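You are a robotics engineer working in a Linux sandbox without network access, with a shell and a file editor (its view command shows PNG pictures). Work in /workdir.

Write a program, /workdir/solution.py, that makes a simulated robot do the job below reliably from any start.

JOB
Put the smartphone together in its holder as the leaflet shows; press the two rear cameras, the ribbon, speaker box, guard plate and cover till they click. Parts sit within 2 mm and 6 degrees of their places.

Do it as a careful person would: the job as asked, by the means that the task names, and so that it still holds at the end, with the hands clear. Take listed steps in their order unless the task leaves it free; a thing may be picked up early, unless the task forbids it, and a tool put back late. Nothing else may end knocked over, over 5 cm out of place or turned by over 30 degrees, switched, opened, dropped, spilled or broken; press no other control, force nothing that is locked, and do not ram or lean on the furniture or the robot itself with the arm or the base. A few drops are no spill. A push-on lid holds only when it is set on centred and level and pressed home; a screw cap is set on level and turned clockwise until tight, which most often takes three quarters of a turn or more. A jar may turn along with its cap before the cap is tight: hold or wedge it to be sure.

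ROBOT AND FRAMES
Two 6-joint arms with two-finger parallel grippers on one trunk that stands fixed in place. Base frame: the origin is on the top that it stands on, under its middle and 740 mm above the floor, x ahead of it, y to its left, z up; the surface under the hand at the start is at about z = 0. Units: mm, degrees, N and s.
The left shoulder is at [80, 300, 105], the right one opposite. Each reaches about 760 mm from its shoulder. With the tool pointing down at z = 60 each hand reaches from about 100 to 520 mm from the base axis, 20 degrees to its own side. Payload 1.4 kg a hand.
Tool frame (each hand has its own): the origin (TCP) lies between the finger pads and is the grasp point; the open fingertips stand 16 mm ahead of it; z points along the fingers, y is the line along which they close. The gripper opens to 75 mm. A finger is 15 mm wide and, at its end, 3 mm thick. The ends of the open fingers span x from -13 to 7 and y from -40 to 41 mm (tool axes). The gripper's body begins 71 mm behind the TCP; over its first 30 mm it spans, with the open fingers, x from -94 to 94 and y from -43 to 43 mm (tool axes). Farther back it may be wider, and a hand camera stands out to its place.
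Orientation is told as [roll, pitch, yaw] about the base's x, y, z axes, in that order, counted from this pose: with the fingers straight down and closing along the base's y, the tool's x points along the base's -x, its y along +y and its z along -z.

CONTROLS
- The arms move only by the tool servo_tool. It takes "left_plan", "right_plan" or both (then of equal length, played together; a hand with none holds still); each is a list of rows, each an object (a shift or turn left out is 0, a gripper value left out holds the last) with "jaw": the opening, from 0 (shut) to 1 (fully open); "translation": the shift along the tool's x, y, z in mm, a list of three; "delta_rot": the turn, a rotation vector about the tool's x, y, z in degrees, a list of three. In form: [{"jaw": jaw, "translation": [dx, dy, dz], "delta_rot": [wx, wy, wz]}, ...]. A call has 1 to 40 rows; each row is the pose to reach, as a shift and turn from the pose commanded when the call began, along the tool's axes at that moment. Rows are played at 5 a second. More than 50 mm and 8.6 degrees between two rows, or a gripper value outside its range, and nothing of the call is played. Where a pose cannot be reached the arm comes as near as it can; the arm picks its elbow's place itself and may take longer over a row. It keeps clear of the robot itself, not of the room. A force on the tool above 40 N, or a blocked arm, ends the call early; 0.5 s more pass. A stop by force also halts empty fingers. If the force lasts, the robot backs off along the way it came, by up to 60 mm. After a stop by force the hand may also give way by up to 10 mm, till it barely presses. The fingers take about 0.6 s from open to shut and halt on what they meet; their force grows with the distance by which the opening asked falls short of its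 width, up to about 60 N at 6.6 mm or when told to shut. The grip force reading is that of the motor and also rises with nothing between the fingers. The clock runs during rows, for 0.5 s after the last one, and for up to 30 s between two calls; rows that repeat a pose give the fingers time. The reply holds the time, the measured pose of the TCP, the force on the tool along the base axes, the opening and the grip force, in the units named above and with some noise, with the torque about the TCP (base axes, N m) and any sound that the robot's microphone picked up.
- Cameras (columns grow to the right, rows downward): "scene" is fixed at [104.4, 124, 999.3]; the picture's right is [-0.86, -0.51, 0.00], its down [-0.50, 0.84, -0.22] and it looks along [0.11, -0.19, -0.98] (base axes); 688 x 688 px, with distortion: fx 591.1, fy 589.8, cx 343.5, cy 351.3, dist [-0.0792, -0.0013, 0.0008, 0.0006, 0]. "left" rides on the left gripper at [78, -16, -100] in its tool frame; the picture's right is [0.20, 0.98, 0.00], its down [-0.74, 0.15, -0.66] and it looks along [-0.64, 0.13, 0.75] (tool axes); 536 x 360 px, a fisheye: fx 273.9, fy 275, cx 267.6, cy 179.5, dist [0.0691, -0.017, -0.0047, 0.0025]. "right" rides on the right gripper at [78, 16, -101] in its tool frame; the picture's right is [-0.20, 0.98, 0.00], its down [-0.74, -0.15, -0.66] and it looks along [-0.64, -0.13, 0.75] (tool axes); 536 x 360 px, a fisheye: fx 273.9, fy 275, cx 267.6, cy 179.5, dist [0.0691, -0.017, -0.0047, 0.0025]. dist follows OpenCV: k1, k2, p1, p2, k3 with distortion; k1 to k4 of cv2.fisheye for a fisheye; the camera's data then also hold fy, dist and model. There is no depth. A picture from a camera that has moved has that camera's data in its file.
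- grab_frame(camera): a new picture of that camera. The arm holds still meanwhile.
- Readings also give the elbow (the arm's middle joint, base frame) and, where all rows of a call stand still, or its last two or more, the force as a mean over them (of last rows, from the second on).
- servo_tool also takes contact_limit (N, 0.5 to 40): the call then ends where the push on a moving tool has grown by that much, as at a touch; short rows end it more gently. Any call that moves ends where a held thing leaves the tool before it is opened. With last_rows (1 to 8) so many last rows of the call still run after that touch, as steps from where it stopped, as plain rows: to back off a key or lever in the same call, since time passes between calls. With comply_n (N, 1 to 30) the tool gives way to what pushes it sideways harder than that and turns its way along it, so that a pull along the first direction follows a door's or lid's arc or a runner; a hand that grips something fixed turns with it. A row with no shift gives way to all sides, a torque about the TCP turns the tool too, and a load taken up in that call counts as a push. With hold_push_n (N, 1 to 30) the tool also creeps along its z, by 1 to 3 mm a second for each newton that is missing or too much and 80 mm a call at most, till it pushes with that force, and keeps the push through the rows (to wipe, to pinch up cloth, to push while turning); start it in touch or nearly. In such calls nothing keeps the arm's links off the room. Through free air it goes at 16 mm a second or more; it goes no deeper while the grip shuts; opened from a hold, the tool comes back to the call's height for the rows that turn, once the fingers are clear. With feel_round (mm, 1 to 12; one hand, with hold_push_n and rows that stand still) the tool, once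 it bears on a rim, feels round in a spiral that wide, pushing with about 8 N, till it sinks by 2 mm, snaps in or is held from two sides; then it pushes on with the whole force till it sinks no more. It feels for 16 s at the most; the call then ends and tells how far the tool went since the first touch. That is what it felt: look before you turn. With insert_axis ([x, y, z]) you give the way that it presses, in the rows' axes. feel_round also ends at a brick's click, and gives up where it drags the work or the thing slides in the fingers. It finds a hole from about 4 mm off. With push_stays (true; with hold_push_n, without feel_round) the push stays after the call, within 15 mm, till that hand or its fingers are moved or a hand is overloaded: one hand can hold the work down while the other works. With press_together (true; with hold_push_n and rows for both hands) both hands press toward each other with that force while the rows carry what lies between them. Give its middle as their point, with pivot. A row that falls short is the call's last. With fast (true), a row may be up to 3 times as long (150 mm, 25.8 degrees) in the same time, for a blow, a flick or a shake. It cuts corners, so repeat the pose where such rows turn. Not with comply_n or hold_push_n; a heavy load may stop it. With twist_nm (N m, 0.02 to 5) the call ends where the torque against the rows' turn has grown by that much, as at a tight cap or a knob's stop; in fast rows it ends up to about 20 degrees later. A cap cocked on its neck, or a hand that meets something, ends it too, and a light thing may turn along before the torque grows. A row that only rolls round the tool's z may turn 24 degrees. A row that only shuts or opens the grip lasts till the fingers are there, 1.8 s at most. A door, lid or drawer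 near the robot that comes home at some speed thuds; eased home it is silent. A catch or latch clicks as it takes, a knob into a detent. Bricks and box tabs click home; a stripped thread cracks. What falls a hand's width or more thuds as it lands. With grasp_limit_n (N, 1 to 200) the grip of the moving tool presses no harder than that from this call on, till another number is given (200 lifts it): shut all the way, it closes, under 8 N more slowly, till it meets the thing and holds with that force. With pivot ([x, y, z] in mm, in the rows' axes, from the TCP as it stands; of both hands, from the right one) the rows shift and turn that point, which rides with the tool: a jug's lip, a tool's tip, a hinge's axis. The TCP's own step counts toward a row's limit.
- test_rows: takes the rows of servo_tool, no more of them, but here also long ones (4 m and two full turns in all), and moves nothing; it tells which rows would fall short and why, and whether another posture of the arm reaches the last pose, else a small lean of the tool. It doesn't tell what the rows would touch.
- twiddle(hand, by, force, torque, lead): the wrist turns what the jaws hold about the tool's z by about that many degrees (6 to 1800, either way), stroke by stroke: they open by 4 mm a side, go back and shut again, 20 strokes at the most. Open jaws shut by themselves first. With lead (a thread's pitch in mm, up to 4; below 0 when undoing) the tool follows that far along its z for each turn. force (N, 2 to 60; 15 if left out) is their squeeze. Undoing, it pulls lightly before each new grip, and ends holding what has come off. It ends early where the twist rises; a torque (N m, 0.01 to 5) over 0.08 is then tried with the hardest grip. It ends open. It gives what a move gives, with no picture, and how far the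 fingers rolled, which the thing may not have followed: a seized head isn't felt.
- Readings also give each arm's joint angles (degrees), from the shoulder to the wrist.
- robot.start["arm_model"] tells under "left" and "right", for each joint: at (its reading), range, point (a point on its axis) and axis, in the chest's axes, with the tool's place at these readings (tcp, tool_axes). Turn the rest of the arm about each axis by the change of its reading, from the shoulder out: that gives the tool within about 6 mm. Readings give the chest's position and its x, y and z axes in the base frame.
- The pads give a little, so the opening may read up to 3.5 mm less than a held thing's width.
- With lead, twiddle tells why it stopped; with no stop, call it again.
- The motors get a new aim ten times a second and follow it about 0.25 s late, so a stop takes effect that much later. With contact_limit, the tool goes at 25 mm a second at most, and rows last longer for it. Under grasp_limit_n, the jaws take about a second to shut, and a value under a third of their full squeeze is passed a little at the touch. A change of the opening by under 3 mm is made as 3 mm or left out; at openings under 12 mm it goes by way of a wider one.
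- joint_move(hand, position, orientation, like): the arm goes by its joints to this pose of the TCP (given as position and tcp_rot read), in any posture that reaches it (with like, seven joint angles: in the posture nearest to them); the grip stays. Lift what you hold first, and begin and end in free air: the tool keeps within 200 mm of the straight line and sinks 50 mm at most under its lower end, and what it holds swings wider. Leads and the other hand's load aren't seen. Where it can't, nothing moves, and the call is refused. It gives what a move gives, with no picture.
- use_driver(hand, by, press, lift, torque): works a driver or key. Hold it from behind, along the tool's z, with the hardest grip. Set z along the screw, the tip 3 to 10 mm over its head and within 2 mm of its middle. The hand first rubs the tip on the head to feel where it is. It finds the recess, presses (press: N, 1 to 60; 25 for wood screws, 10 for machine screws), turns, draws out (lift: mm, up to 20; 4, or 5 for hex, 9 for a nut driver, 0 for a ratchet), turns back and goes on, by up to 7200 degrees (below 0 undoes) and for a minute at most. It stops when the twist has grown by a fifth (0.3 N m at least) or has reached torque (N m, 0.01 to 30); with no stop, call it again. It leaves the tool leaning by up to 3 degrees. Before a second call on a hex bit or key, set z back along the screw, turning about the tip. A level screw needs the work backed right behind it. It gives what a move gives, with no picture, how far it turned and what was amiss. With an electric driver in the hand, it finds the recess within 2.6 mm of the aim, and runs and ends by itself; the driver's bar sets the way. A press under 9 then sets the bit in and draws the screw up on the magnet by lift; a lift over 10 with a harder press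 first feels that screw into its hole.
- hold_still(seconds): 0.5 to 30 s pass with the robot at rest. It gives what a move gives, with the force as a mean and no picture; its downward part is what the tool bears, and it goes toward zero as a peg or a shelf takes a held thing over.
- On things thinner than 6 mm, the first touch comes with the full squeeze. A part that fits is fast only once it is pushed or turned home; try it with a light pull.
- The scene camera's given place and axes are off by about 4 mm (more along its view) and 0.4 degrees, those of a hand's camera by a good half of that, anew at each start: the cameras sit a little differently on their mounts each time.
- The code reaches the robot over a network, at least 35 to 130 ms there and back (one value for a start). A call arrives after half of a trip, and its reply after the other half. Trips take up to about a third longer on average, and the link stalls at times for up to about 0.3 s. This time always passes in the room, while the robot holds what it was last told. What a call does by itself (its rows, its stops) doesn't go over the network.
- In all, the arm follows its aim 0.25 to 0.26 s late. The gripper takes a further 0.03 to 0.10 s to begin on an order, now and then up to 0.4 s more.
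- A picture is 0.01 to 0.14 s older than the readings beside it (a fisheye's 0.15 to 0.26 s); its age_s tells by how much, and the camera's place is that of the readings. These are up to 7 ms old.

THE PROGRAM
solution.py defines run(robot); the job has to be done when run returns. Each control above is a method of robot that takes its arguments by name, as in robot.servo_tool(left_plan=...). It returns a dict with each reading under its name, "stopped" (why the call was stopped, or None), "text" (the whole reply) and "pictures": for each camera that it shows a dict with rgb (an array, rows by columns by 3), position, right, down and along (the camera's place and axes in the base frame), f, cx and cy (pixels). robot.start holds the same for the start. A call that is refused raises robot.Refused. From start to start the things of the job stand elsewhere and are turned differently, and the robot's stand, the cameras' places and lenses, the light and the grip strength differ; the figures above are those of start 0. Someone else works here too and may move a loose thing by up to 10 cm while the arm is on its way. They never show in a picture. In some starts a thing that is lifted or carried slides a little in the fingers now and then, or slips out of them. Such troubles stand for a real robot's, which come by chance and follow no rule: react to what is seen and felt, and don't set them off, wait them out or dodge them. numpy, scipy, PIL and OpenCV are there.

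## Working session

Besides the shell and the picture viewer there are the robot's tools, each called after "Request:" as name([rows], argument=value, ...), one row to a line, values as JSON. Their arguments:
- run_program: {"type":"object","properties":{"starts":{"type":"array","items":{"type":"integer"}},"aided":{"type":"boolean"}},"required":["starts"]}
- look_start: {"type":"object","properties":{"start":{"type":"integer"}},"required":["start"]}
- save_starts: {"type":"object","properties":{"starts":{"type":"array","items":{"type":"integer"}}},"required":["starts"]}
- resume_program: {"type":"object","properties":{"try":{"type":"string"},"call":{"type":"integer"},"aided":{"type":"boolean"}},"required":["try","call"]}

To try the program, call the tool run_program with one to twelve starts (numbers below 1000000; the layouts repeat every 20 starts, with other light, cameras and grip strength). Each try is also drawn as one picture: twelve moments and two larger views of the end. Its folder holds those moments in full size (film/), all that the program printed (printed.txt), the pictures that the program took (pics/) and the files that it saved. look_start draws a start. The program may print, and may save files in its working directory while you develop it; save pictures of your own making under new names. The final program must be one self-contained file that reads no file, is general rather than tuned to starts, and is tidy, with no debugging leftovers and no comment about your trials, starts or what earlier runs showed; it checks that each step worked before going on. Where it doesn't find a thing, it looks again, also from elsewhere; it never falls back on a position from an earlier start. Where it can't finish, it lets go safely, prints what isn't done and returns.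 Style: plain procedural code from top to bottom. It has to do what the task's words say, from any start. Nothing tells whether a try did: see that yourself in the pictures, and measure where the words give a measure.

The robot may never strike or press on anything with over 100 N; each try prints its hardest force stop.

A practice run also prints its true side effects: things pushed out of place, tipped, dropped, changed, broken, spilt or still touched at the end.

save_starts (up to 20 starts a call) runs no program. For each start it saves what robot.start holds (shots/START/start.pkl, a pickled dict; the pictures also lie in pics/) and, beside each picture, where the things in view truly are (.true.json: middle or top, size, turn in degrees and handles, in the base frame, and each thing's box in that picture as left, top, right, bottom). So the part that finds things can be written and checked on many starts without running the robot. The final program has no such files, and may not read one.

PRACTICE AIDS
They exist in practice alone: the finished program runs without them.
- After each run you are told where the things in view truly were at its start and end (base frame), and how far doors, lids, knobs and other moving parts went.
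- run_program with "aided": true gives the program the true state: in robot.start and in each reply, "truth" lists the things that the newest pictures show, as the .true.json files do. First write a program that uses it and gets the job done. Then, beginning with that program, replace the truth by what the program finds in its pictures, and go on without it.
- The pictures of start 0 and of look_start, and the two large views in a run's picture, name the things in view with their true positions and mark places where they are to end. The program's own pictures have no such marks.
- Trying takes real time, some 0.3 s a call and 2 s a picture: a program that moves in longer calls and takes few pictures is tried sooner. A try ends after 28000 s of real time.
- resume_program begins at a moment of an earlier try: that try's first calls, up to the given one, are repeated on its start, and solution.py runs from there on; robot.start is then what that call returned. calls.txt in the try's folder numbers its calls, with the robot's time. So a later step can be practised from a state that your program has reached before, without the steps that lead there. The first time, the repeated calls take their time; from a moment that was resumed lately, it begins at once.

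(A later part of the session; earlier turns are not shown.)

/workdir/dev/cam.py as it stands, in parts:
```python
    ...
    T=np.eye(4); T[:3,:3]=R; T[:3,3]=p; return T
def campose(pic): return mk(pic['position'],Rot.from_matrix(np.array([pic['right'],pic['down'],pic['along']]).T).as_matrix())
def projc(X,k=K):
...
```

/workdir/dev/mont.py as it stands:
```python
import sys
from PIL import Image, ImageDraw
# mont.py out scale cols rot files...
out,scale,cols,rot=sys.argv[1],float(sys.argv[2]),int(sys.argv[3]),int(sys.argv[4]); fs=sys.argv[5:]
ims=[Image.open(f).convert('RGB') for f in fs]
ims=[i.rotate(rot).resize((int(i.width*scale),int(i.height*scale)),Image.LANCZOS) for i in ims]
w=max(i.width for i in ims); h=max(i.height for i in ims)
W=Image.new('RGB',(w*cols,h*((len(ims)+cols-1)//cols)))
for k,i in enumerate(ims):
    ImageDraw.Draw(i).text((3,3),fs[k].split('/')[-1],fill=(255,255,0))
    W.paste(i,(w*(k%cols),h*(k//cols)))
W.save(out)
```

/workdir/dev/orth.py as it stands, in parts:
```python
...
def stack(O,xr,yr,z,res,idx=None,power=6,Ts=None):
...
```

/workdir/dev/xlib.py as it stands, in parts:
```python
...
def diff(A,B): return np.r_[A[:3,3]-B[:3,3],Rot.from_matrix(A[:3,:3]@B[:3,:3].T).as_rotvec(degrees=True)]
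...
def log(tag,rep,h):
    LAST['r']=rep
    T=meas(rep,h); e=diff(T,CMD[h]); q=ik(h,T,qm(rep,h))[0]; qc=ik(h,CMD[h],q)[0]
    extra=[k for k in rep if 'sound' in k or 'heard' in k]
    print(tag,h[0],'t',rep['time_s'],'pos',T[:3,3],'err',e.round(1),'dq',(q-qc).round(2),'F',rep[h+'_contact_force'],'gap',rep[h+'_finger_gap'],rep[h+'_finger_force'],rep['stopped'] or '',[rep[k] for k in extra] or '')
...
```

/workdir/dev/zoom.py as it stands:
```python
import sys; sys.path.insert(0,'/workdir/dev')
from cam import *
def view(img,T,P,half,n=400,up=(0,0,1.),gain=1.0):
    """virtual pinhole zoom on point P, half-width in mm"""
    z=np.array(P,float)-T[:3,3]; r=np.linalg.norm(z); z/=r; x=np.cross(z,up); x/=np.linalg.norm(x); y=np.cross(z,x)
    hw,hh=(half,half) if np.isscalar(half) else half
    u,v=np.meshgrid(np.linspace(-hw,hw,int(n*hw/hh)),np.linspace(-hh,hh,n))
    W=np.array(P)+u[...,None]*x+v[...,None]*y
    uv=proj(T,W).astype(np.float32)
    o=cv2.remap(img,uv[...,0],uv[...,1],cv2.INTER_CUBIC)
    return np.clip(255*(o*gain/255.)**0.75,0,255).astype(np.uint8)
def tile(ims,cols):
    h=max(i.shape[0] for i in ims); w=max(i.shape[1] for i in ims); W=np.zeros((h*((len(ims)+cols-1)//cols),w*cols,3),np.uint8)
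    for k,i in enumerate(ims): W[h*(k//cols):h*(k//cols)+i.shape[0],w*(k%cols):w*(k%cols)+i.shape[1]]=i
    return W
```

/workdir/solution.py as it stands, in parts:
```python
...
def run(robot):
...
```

View /tmp/v.png

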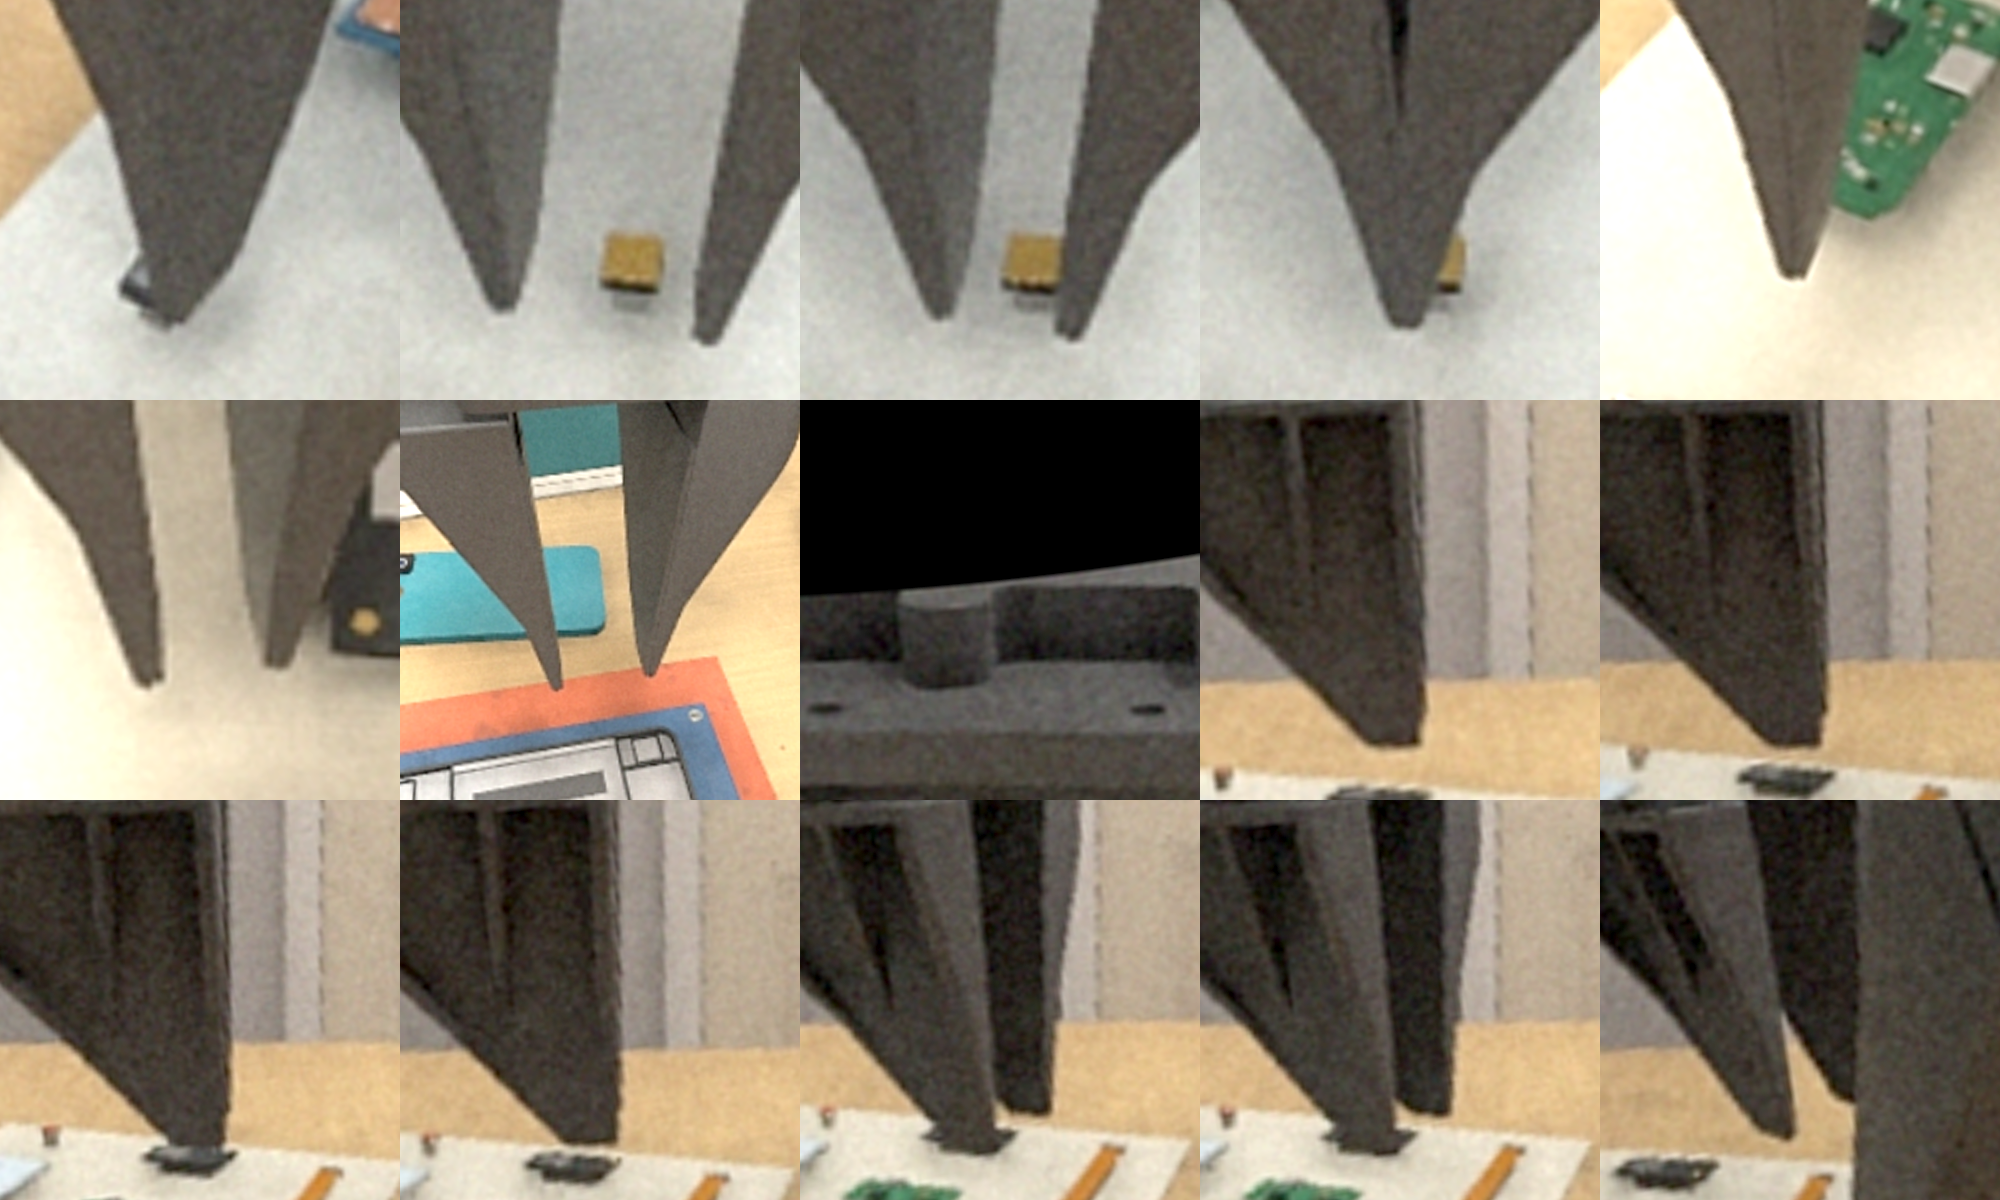

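```bash
mkdir -p /workdir/src; cd /workdir
cat > src/10_geometry.py <<'E'
import cv2
import numpy as np
from scipy.ndimage import gaussian_filter1d
from scipy.spatial import ConvexHull
from scipy.spatial.transform import Rotation

# ---------------------------------------------------------------- poses


def pose(shift=(0, 0, 0), turn=(0, 0, 0)):
    """4 x 4 pose from a shift (mm) and a rotation vector (degrees)."""
    T = np.eye(4)
    T[:3, :3] = Rotation.from_rotvec(np.array(turn, float), degrees=True).as_matrix()
    T[:3, 3] = shift
    return T


def flat(x, y, z=0.0, yaw=0.0):
    return pose((x, y, z), (0, 0, yaw))


def inv(T):
    return np.linalg.inv(T)


def apply(T, points):
    return np.asarray(points, float) @ T[:3, :3].T + T[:3, 3]


def turn_of(T):
    return Rotation.from_matrix(T[:3, :3]).as_rotvec(degrees=True)


def gap_to(A, B):
    """Shift and turn, along the outer axes, that take pose B to pose A."""
    return np.r_[A[:3, 3] - B[:3, 3], turn_of(A @ inv(B))]


def yaw_of(T):
    return np.degrees(np.arctan2(T[1, 0], T[0, 0]))


def tilt_of(T):
    return np.degrees(np.arccos(np.clip(T[2, 2], -1, 1)))


def wrap(angle, period=360):
    return (angle + period / 2) % period - period / 2


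# ---------------------------------------------------------------- solid models


def solid(corners, colour, side=None, rims=()):
    """A convex solid: its planes, bounding ball, colours and the outlines worth tracking."""
    corners = np.array(corners, float)
    middle = (corners.min(0) + corners.max(0)) / 2
    return {'planes': np.unique(ConvexHull(corners).equations.round(6), axis=0), 'middle': middle,
            'radius': np.linalg.norm(corners - middle, axis=1).max(), 'rims': rims, 'top': np.array(colour, float),
            'side': np.array(colour, float) * 0.6 if side is None else np.array(side, float)}


def prism(outline, z0, z1, colour, side=None):
    foot, top = (np.c_[outline, np.full(len(outline), z)] for z in (z0, z1))
    return [solid(np.r_[foot, top], colour, side, (top, foot) if z1 - z0 > 0.7 else (top,))]


def box(x0, x1, y0, y1, z0, z1, colour, side=None):
    return prism([(x0, y0), (x1, y0), (x1, y1), (x0, y1)], z0, z1, colour, side)


def block(width, depth, z0, z1, colour, side=None, x=0, y=0):
    return box(x - width / 2, x + width / 2, y - depth / 2, y + depth / 2, z0, z1, colour, side)


def disc(x, y, radius, z0, z1, colour, side=None):
    a = np.arange(20) * np.pi / 10
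    return prism(np.c_[x + radius * np.cos(a), y + radius * np.sin(a)], z0, z1, colour, side)


def rounded(width, depth, radius):
    a = np.radians([90 * k + b for k in range(4) for b in (0, 22.5, 45, 67.5, 90)])
    signs = np.repeat([(1, 1), (-1, 1), (-1, -1), (1, -1)], 5, axis=0)
    return signs * (width / 2 - radius, depth / 2 - radius) + radius * np.c_[np.cos(a), np.sin(a)]


def ring(outer, inner, z0, z1, colour):
    n = len(outer)
    return [s for k in range(n) for s in prism([outer[k], outer[(k + 1) % n], inner[(k + 1) % n], inner[k]], z0, z1, colour)]


def pocket(x, y, width, depth, wall, z0, z1, colour):
    signs = np.array([(-1, -1), (1, -1), (1, 1), (-1, 1)])
    inner = signs * (width / 2, depth / 2) + (x, y)
    return ring(inner + signs * wall, inner, z0, z1, colour)


def model(solids, spacing):
    """Solids together with points, about `spacing` apart, along their outlines."""
    points, tangents, edge = [], [], []
    for k, s in enumerate(solids):
        for level, rim in enumerate(s['rims']):
            for j, (a, b) in enumerate(zip(rim, np.roll(rim, -1, axis=0))):
                length = np.linalg.norm(b - a)
                if length < 1.7 and len(rim) < 10:
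                    continue
                n = max(1, int((length - 1) / spacing))
                for t in (np.arange(n) + 1) / (n + 1):
                    points.append(a + (b - a) * t)
                    tangents.append((b - a) / length)
                    edge.append((k, level, j))
    return {'solids': solids, 'points': np.array(points), 'tangents': np.array(tangents), 'edge': np.array(edge)}


E
cat > src/30_vision.py <<'E'
# ---------------------------------------------------------------- cameras


def project(lens, X):
    """Pixels of points given in the camera's axes."""
    d = lens['dist']
    r = np.hypot(X[..., 0], X[..., 1]) + 1e-9
    if lens['model'] == 'fisheye':
        a = np.arctan2(r, X[..., 2])
        s = a * (1 + a * a * (d[0] + a * a * (d[1] + a * a * (d[2] + a * a * d[3])))) / r
        x, y = X[..., 0] * s, X[..., 1] * s
    else:
        z = np.maximum(X[..., 2], r * 0.7)
        x, y = X[..., 0] / z, X[..., 1] / z
        q = x * x + y * y
        s = 1 + q * (d[0] + q * (d[1] + q * d[4]))
        x, y = x * s + 2 * d[2] * x * y + d[3] * (q + 2 * x * x), y * s + d[2] * (q + 2 * y * y) + 2 * d[3] * x * y
    return np.stack([lens['f'] * x + lens['cx'], lens['fy'] * y + lens['cy']], -1)


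def rays_of(lens, pixels):
    """Unit rays through the pixels of a hand camera."""
    d = lens['dist']
    x, y = (pixels[..., 0] - lens['cx']) / lens['f'], (pixels[..., 1] - lens['cy']) / lens['fy']
    r = np.hypot(x, y) + 1e-9
    a = r
    for _ in range(5):
        a = r / (1 + a * a * (d[0] + a * a * (d[1] + a * a * (d[2] + a * a * d[3]))))
    return np.stack([x / r * np.sin(a), y / r * np.sin(a), np.cos(a)], -1)


def camera_pose(picture):
    T = np.eye(4)
    T[:3, :3] = Rotation.from_matrix(np.array([picture['right'], picture['down'], picture['along']]).T).as_matrix()
    T[:3, 3] = picture['position']
    return T


def sample(image, pixels):
    pixels = pixels.astype(np.float32)
    return cv2.remap(image, pixels[..., 0], pixels[..., 1], cv2.INTER_CUBIC, borderMode=cv2.BORDER_REPLICATE)


def cast(rays, bodies):
    """Colour, distance and body number met by each ray. Bodies are (model, pose in the camera's axes)."""
    shape = rays.shape[:-1]
    rays = rays.reshape(-1, 3)
    colour = np.tile(np.array(WOOD, float), (len(rays), 1))
    depth, owner = np.full(len(rays), np.inf), np.full(len(rays), -1)
    for number, (body, T) in enumerate(bodies):
        eye, local = inv(T)[:3, 3], rays @ T[:3, :3]
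        for s in body['solids']:
            away = s['middle'] - eye
            clear = away @ away - s['radius'] ** 2
            near = np.flatnonzero(local @ away > np.sqrt(clear)) if clear > 0 else np.arange(len(rays))
            if not len(near):
                continue
            normals = s['planes'][:, :3]
            slope = normals @ local[near].T + 1e-12
            t = -(normals @ eye + s['planes'][:, 3])[:, None] / slope
            entries = np.where(slope < 0, t, -np.inf)
            enter, leave = entries.max(0), np.where(slope > 0, t, np.inf).min(0)
            hit = (enter < leave) & (enter > 0) & (enter < depth[near])
            on_top = normals[entries[:, hit].argmax(0), 2] > 0.9
            depth[near[hit]], owner[near[hit]] = enter[hit], number
            colour[near[hit]] = np.where(on_top[:, None], s['top'], s['side'])
    return colour.reshape(shape + (3,)), depth.reshape(shape), owner.reshape(shape)


# ---------------------------------------------------------------- fitting models to edges


def edge_scores(view, bodies, movers, reach, blur=0.8):
    """How well the picture matches the models across each visible edge point of the bodies `movers`, for
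    shifts of up to `reach` pixels."""
    lens = view['lens']
    X = np.concatenate([apply(bodies[k][1], bodies[k][0]['points']) for k in movers])
    along = np.concatenate([bodies[k][0]['tangents'] @ bodies[k][1][:3, :3].T for k in movers])
    source = np.concatenate([[(k, j) for j in range(len(bodies[k][0]['points']))] for k in movers])
    at = project(lens, X)
    height, width = view['image'].shape[:2]
    keep = np.flatnonzero((at > 4).all(1) & (at < (width - 5, height - 5)).all(1))
    keep = keep[view['free'][at[keep, 1].astype(int), at[keep, 0].astype(int)] > 0]
    distance = np.linalg.norm(X[keep], axis=1)
    keep = keep[cast(X[keep] / distance[:, None], bodies)[1] > distance - 0.05]
    if len(keep) < 3:
        return None
    X, at, source = X[keep], at[keep], source[keep]
    along = project(lens, X + 0.1 * along[keep]) - at
    along /= np.linalg.norm(along, axis=1, keepdims=True) + 1e-9
    across = along[:, ::-1] * (1, -1)
    step = blur / 2
    half = np.arange(-8.5, 9) * step
    colours = cast(rays_of(lens, at[:, None] + half[:, None] * across[:, None]), bodies)[0]
    own = np.linalg.norm(colours[:, 9] - colours[:, 8], axis=1)
    expected = np.diff(gaussian_filter1d(colours, 2.2, axis=1, mode='nearest'), axis=1)
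    window = np.exp(-0.5 * (np.arange(-8, 9) / 4.0) ** 2)[:, None]
    n = int(np.ceil(reach / step))
    line = at[:, None] + (np.arange(-8.5 - n, 9 + n) * step)[:, None] * across[:, None]
    seen = sum(sample(view['image'], line + k * blur * along[:, None]) for k in (-1, 0, 1)) / 3
    seen = np.diff(gaussian_filter1d(seen, 2 * np.sqrt(max(0.1, 1 - (0.8 / blur) ** 2)), axis=1, mode='nearest'), axis=1)
    seen = np.lib.stride_tricks.sliding_window_view(seen, 17, axis=1)
    strength = np.sqrt((window * expected ** 2).sum((1, 2))) + 1e-6
    match = np.einsum('nsck,nkc->ns', seen, window * expected) / strength[:, None]
    energy = np.einsum('nsck,k->ns', seen ** 2, window[:, 0])
    good = (own > 20) & (strength > 6)
    if good.sum() < 3:
        return None
    return {'X': X[good], 'at': at[good], 'across': across[good], 'source': source[good], 'step': step,
            'match': match[good], 'score': (match / np.sqrt(energy + 30))[good]}


def pixel_shifts(view, edges, T):
    """Pixels by which each edge point moves across its edge per mm and degree of pose T, in T's own axes."""
    columns = []
    for unit in np.eye(6) * 0.01:
        moved = apply(T @ pose(unit[:3], unit[3:]) @ inv(T), edges['X'])
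        columns.append(((project(view['lens'], moved) - edges['at']) * edges['across']).sum(1) / 0.01)
    return np.array(columns).T


def nearest_peaks(edges, guess, radius):
    """Shift, in pixels, and score of the best match within `radius` of each guess."""
    match, step = edges['match'], edges['step']
    shifts = (np.arange(match.shape[1]) - match.shape[1] // 2) * step
    peak = np.zeros(match.shape, bool)
    peak[:, 1:-1] = (match[:, 1:-1] >= match[:, :-2]) & (match[:, 1:-1] > match[:, 2:])
    merit = np.where(peak & (edges['score'] > 0.45), edges['score'], 0) * np.maximum(0, 1 - ((shifts - guess[:, None]) / radius) ** 2)
    k, rows = np.clip(merit.argmax(1), 1, len(shifts) - 2), np.arange(len(match))
    a, b, c = (match[rows, k + j] for j in (-1, 0, 1))
    fine = np.clip(0.5 * (a - c) / np.minimum(a - 2 * b + c, -1e-6), -1, 1)
    return shifts[k] + fine * step, np.where(merit[rows, k] > 0, edges['score'][rows, k], 0)


def fit(view, bodies, movers, spread, reach=3.0, pivot=None):
    """Move the bodies `movers`, as one, until their edges lie on the picture's.

    `spread` is the doubt about their pose (3 x mm, 3 x degrees) in the axes of `pivot`, or of the first mover.
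    Returns all bodies anew and the share of the edge points that were confirmed."""
    bodies = list(bodies)
    T = bodies[movers[0]][1] if pivot is None else pivot
    spread, total, share = np.maximum(spread, 1e-3), np.zeros(6), 0.0
    passes = [r for r in (reach, reach / 3) if r > 3.5] + [3.0, 1.6]
    for r in passes:
        edges = edge_scores(view, bodies, movers, r + 1, max(0.8, r / 10))
        if edges is None:
            return bodies, 0.0
        J = pixel_shifts(view, edges, T)
        change, rows, last = np.zeros(6), np.arange(len(J)), edges['score'].shape[1] - 1
        if r == reach and r > 3.5:
            rng = np.random.default_rng(0)
            scale = np.minimum(spread, r / 2 / (np.sqrt((J ** 2).mean(0)) + 1e-6))
            best = change[None]
            for shrink in (1, 0.5, 0.25, 0.12):
                tries = np.r_[best, best[rng.integers(len(best), size=1500)] + rng.normal(size=(1500, 6)) * scale * shrink]
                k = np.clip(np.rint(tries @ J.T / edges['step']).astype(int) + last // 2, 0, last)
                merit = (np.maximum(edges['score'], 0) ** 2)[rows, k].mean(1) - 0.004 * ((tries / spread) ** 2).sum(1)
                best = tries[np.argsort(-merit)[:12]]
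            change = best[0]
        for radius in np.geomspace(min(r, 4.0), max(1.0, min(r, 4.0) / 2.5), 5):
            shift, score = nearest_peaks(edges, J @ change, radius * 1.3)
            miss = shift - J @ change
            weight = score ** 3 / (1 + (miss / (radius / 3)) ** 2) / 0.4 ** 2
            normal = J.T @ (weight[:, None] * J) + np.diag(spread ** -2.0)
            change = np.linalg.solve(normal, J.T @ (weight * shift) - total / spread ** 2)
        share = np.mean((score > 0.6) & (abs(miss) < 0.7))
        motion = T @ pose(change[:3], change[3:]) @ inv(T)
        T, total = motion @ T, total + change
        for k in movers:
            bodies[k] = (bodies[k][0], motion @ bodies[k][1])
    return bodies, share


E
cat > src/20_models.py <<'E'
# ---------------------------------------------------------------- the things of the job
# All in mm. Stations have their origin on the table, parts under their middle; x runs from the phone's top to its
# bottom end.

WOOD, RED, BLUE, GREY, BLACK = (175, 135, 85), (175, 75, 50), (55, 78, 108), (155, 152, 150), (38, 37, 36)
STEEL, GOLD, COPPER, SLATE, TEAL = (175, 172, 168), (190, 150, 65), (185, 125, 90), (92, 94, 96), (45, 125, 135)
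GREEN, NAVY, LENS, PALE, CREAM = (45, 110, 65), (45, 95, 125), (45, 52, 85), (165, 167, 163), (185, 172, 148)
FLOOR = 11.3

HOLDER = model(
    block(224, 150, 0, 1, RED) + block(180, 86, 1, 9, BLUE)
    + [s for x in (-84, 84) for y in (-37, 37) for s in disc(x, y, 3, 9, 9.4, STEEL)]
    + prism(rounded(143, 65, 8.5), 9, FLOOR, GREY)
    + ring(rounded(144, 66, 9), rounded(140.8, 62.8, 7.4), 9, 15, BLACK)
    + box(-17.5, 36.5, 9, 19, FLOOR, FLOOR + 0.1, (75, 73, 70)) + box(-17.5, 36.5, -19, -9, FLOOR, FLOOR + 0.1, (75, 73, 70))
    + box(-27, -25.4, -31.5, 31.5, FLOOR, 13.5, BLACK) + box(44.4, 46, -31.5, 31.5, FLOOR, 13.5, BLACK)
    + box(-25.4, 44.4, 28.6, 31.5, FLOOR, 13, GREY) + box(-25.4, 44.4, -31.5, -28.6, FLOOR, 13, GREY)
    + box(46, 70.4, 16.7, 18, FLOOR, 13, BLACK) + box(-70.4, -59.2, -30, -15.2, FLOOR, 13.5, BLACK)
    + disc(-64.7, -20, 1.8, 13.5, 13.7, GOLD) + disc(-64.7, -27, 1.8, 13.5, 13.7, GOLD)
    + pocket(-62.2, 23.2, 13.8, 13.8, 0.8, FLOOR, 12.5, BLACK) + pocket(-47.7, 23.2, 10.8, 10.8, 0.8, FLOOR, 12.5, BLACK)
    + pocket(-64.8, 8.6, 8.8, 8.8, 0.8, FLOOR, 12.5, BLACK) + pocket(-64.8, -6.8, 8.8, 14.8, 0.8, FLOOR, 12.5, BLACK)
    + pocket(57.8, 24.5, 10.8, 10.8, 0.8, FLOOR, 12.5, BLACK), 3.5)

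SHAPES = {
    'coin motor': model(disc(0, 0, 5, 0, 3, (150, 135, 110)) + disc(0, 0, 3.5, 3, 3.1, (165, 55, 45)), 1),
    'selfie camera': model(block(8, 8, 0, 2.7, BLACK) + block(7.6, 7.6, 2.7, 3, GOLD), 1),
    'ear speaker': model(block(8, 14, 0, 2.8, BLACK) + block(5.8, 11.4, 2.8, 3, (115, 115, 118)), 1),
    'socket board': model(
        prism([(-11.5, -23.3), (9.5, -23.3), (11.5, -20), (11.5, 23.3), (-11.5, 23.3)], 0, 0.9, GREEN)
        + box(-11.3, -4.2, 4.5, 12.3, 0.9, 2.5, BLACK) + box(4.3, 11.3, 3.5, 11.7, 0.9, 3.3, STEEL)
        + block(5, 11, 0.9, 1.8, BLACK, x=-7.1, y=-12.5) + block(1.6, 9.4, 1.8, 1.9, GOLD, x=-7.1, y=-12.5), 1.5),
    'motherboard': model(
        box(-15.7, 15.7, -30.6, 14.4, 0, 0.9, NAVY) + box(2.6, 15.7, 14.4, 30.6, 0, 0.9, NAVY)
        + box(-15.2, 15, -10.7, 4.3, 0.9, 2.4, STEEL) + box(4.5, 13.5, 17.2, 28.5, 0.9, 2.4, STEEL)
        + box(-13.6, 2.2, -27.8, -12.7, 0.9, 2.4, COPPER)
        + block(5, 11, 0.9, 1.8, BLACK, x=9.3, y=-19.8) + block(1.6, 9.4, 1.8, 1.9, GOLD, x=9.3, y=-19.8), 2),
    'small camera': model(block(10, 10, 0, 4.5, BLACK) + disc(0, 0, 3.3, 4.5, 6.5, BLACK) + disc(0, 0, 2.1, 6.5, 6.6, LENS), 1),
    'large camera': model(block(12.6, 12.6, 0, 5.5, STEEL) + disc(0, 0, 5, 5.5, 7.5, BLACK) + disc(0, 0, 3.8, 7.5, 7.6, LENS), 1),
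    'pouch battery': model(
        box(-26.8, 34.3, -27.8, 27.8, 0, 3.8, (175, 180, 180)) + box(-34.3, -26.8, -27.8, 27.8, 0, 3.8, (200, 170, 35))
        + box(-33.6, -28.8, 12.5, 21.3, 3.8, 4.1, BLACK), 2.5),
    'link ribbon': model(
        block(79, 10, 2, 2.4, (180, 115, 60)) + block(5.6, 11, 0, 3, (200, 197, 190), BLACK, x=-42.1)
        + block(5.6, 11, 0, 3, (200, 197, 190), BLACK, x=42.1), 1.5),
    'guard plate': model(
        prism([(-15.8, -18.4), (-11.3, -22.6), (15.8, -22.6), (15.8, 22.6), (-15.8, 22.6)], 0, 1.2, SLATE)
        + box(-11, 12.4, -18, -4.6, 1.2, 1.3, COPPER) + pocket(4, 8.4, 14, 14, 1.1, 1.2, 2.2, BLACK), 2),
    'speaker box': model(
        prism([(-11.5, -21.3), (11.5, -21.3), (11.5, 16.6), (7.6, 21.3), (-11.5, 21.3)], 0, 2, (48, 47, 45))
        + box(-6.6, 7.6, 1.8, 16.9, 2, 2.2, STEEL) + disc(-7, -16.8, 1.9, 2, 2.2, GOLD) + disc(7, -16.8, 1.9, 2, 2.2, GOLD), 1.5),
    'finger reader': model(disc(0, 0, 6.4, 0, 2.4, (140, 138, 132)) + disc(0, 0, 5.9, 2.4, 2.6, (205, 203, 192)), 1),
}
ON_REST = {
    'coin motor': ('large rest', 52, 70, 11), 'socket board': ('large rest', -42, -15.5, 11),
    'pouch battery': ('large rest', -32, 70, 11), 'link ribbon': ('large rest', 0, -85, 9),
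    'speaker box': ('large rest', 38, -15, 11), 'selfie camera': ('small rest', 0, -15, 11),
    'ear speaker': ('small rest', -55, -15, 11), 'motherboard': ('small rest', -42.5, 71.3, 11),
    'small camera': ('small rest', 35, -80, 11), 'large camera': ('small rest', -40, -80, 11),
    'guard plate': ('small rest', 38, 68, 11), 'finger reader': ('small rest', 55, -15, 11),
}
STATIONS = {'holder': HOLDER, 'small rest': model(block(170, 230, 0, 3, PALE), 5), 'large rest': model(block(170, 230, 0, 3, CREAM), 5)}


E
cat > dev/lib.py <<'E'
import glob,pickle,sys,time
for _f in sorted(glob.glob('/workdir/src/[0-9]*.py')): exec(compile(open(_f).read(),_f,'exec'))
np.set_printoptions(suppress=True,linewidth=200,precision=2)
def save(o,f='/tmp/v.png'): cv2.imwrite(f,np.clip(o,0,255).astype(np.uint8)[...,::-1])
def render(view,bodies):
    h,w=view['image'].shape[:2]; uv=np.stack(np.meshgrid(np.arange(w),np.arange(h)),-1).astype(float)
    return cast(rays_of(view['lens'],uv),bodies)[0]
E
cat > /tmp/a.py <<'E'
import sys; sys.path.insert(0,'/workdir/dev')
from lib import *
L=pickle.load(open('runs/006_start11/log.pkl','rb')); S=pickle.load(open('dev/sfm.pkl','rb'))
O=flat(293,-40,0,-90)
for i in list(range(17,30))+list(range(56,67)):
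    l=L[i]; view=dict(lens=l['pic'],image=l['pic']['rgb'].astype(np.float32),free=S['masks'][l['cam']])
    C=camera_pose(l['pic']); t=time.time()
    b,sh=fit(view,[(HOLDER,inv(C)@O)],[0],[8,8,5,2,2,2],reach=25)
    Cn=O@inv(b[0][1]); print(i,round(sh,2),gap_to(Cn,C),gap_to(Cn,S['T'][i]),round(time.time()-t,2))
    if i==22: save(cv2.resize(np.r_[view['image'],render(view,b)][::-1,::-1],None,fx=2,fy=2))
E
python3 /tmp/a.py
```

```text
17 0.67 [ 0.16  4.14  1.34 -0.16 -0.24 -1.08] [ 1.3   3.24  2.79 -0.44  0.32 -0.58] 0.16
18 0.68 [ 1.24  3.19  0.87  0.17 -0.53 -0.95] [ 0.25  1.31  2.78 -0.01  0.14 -0.38] 0.15
19 0.59 [-1.05  2.46  1.77  0.49 -0.17 -1.03] [-0.57  1.02  2.93  0.26 -0.03 -0.4 ] 0.19
20 0.6 [-1.37  3.55  0.59  0.4  -0.35 -1.11] [-1.64  1.64  1.87  0.14 -0.47 -0.51] 0.21
21 0.61 [-0.12  1.95 -1.61  0.84 -0.79 -0.83] [-1.69 -0.15  1.66  0.47 -0.3  -0.28] 0.29
22 0.68 [ 5.13 -1.34  0.02  0.27  0.34 -0.66] [ 0.98  1.5   2.58 -0.04  0.31 -0.48] 0.17
23 0.65 [ 4.09 -0.65  2.57  0.53  0.06 -1.19] [ 1.63  1.55  3.28  0.12  0.43 -0.4 ] 0.19
24 0.67 [ 4.34 -2.11  0.5   0.46  0.08 -0.76] [ 0.42  0.76  2.47  0.07 -0.   -0.55] 0.17
25 0.67 [ 3.49 -2.72  0.73  0.19  0.12 -0.72] [-0.1   1.79  1.76 -0.37 -0.11 -0.42] 0.17
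26 0.61 [ 2.49  1.46  2.26  0.48  0.03 -1.39] [ 0.44  1.43  3.58  0.16  0.32 -0.45] 0.18
27 0.64 [-3.81  0.13  1.14  0.71 -0.   -1.36] [-1.55  2.42  3.09 -0.54 -0.39 -0.63] 0.12
28 0.64 [-4.54 -1.58  1.46  0.74  0.04 -1.29] [ 0.75  0.17  2.48  0.37  0.41 -0.25] 0.1
29 0.66 [ 0.14  4.    0.08 -0.22 -0.38 -1.11] [ 0.89  2.96  1.96 -0.59  0.24 -0.57] 0.15
56 0.72 [-0.21  3.25  6.01 -0.97  1.37 -1.17] [ 1.57  4.54  6.56 -1.08  0.98 -0.78] 0.13
57 0.65 [-0.34  0.06  2.45 -0.32  0.59 -0.94] [ 0.39  1.12  2.96 -0.04  0.41 -0.41] 0.17
58 0.62 [-0.58  3.68  2.23 -1.24  0.44 -1.01] [ 0.11  4.26  2.83 -1.01  0.16 -0.71] 0.17
59 0.56 [-3.88  1.72  2.3  -0.52  0.63 -0.86] [-0.8   2.45  3.17 -0.27  0.14 -0.63] 0.21
60 0.63 [ 0.97 -6.72  2.57 -0.21  0.57 -1.26] [-0.26  0.91  3.52 -0.11  0.42 -0.49] 0.19
61 0.69 [ 2.39 -5.83  1.94 -0.42  0.53 -0.92] [ 0.64  1.61  3.69 -0.32  0.52 -0.42] 0.15
62 0.63 [ 2.06 -8.28  2.84 -0.98  0.77 -0.85] [ 0.62  1.63  3.39 -0.3   0.47 -0.43] 0.12
63 0.65 [ 6.37 -6.79  0.83 -0.78  0.65 -1.1 ] [-0.65 -0.37  1.69  0.4   0.11 -0.38] 0.15
64 0.63 [ 0.02 -5.69  1.81 -0.31  0.38 -0.47] [-1.32  1.01  1.98  0.07 -0.05 -0.35] 0.18
65 0.63 [-0.41  5.18  0.97 -0.57  0.96 -0.35] [-0.95  0.67  3.04  0.23 -0.08 -0.23] 0.08
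66 0.56 [ 2.55  7.26 -0.26 -1.29  0.75 -0.38] [-0.53  2.49  2.32 -0.66 -0.03 -0.31] 0.08
```

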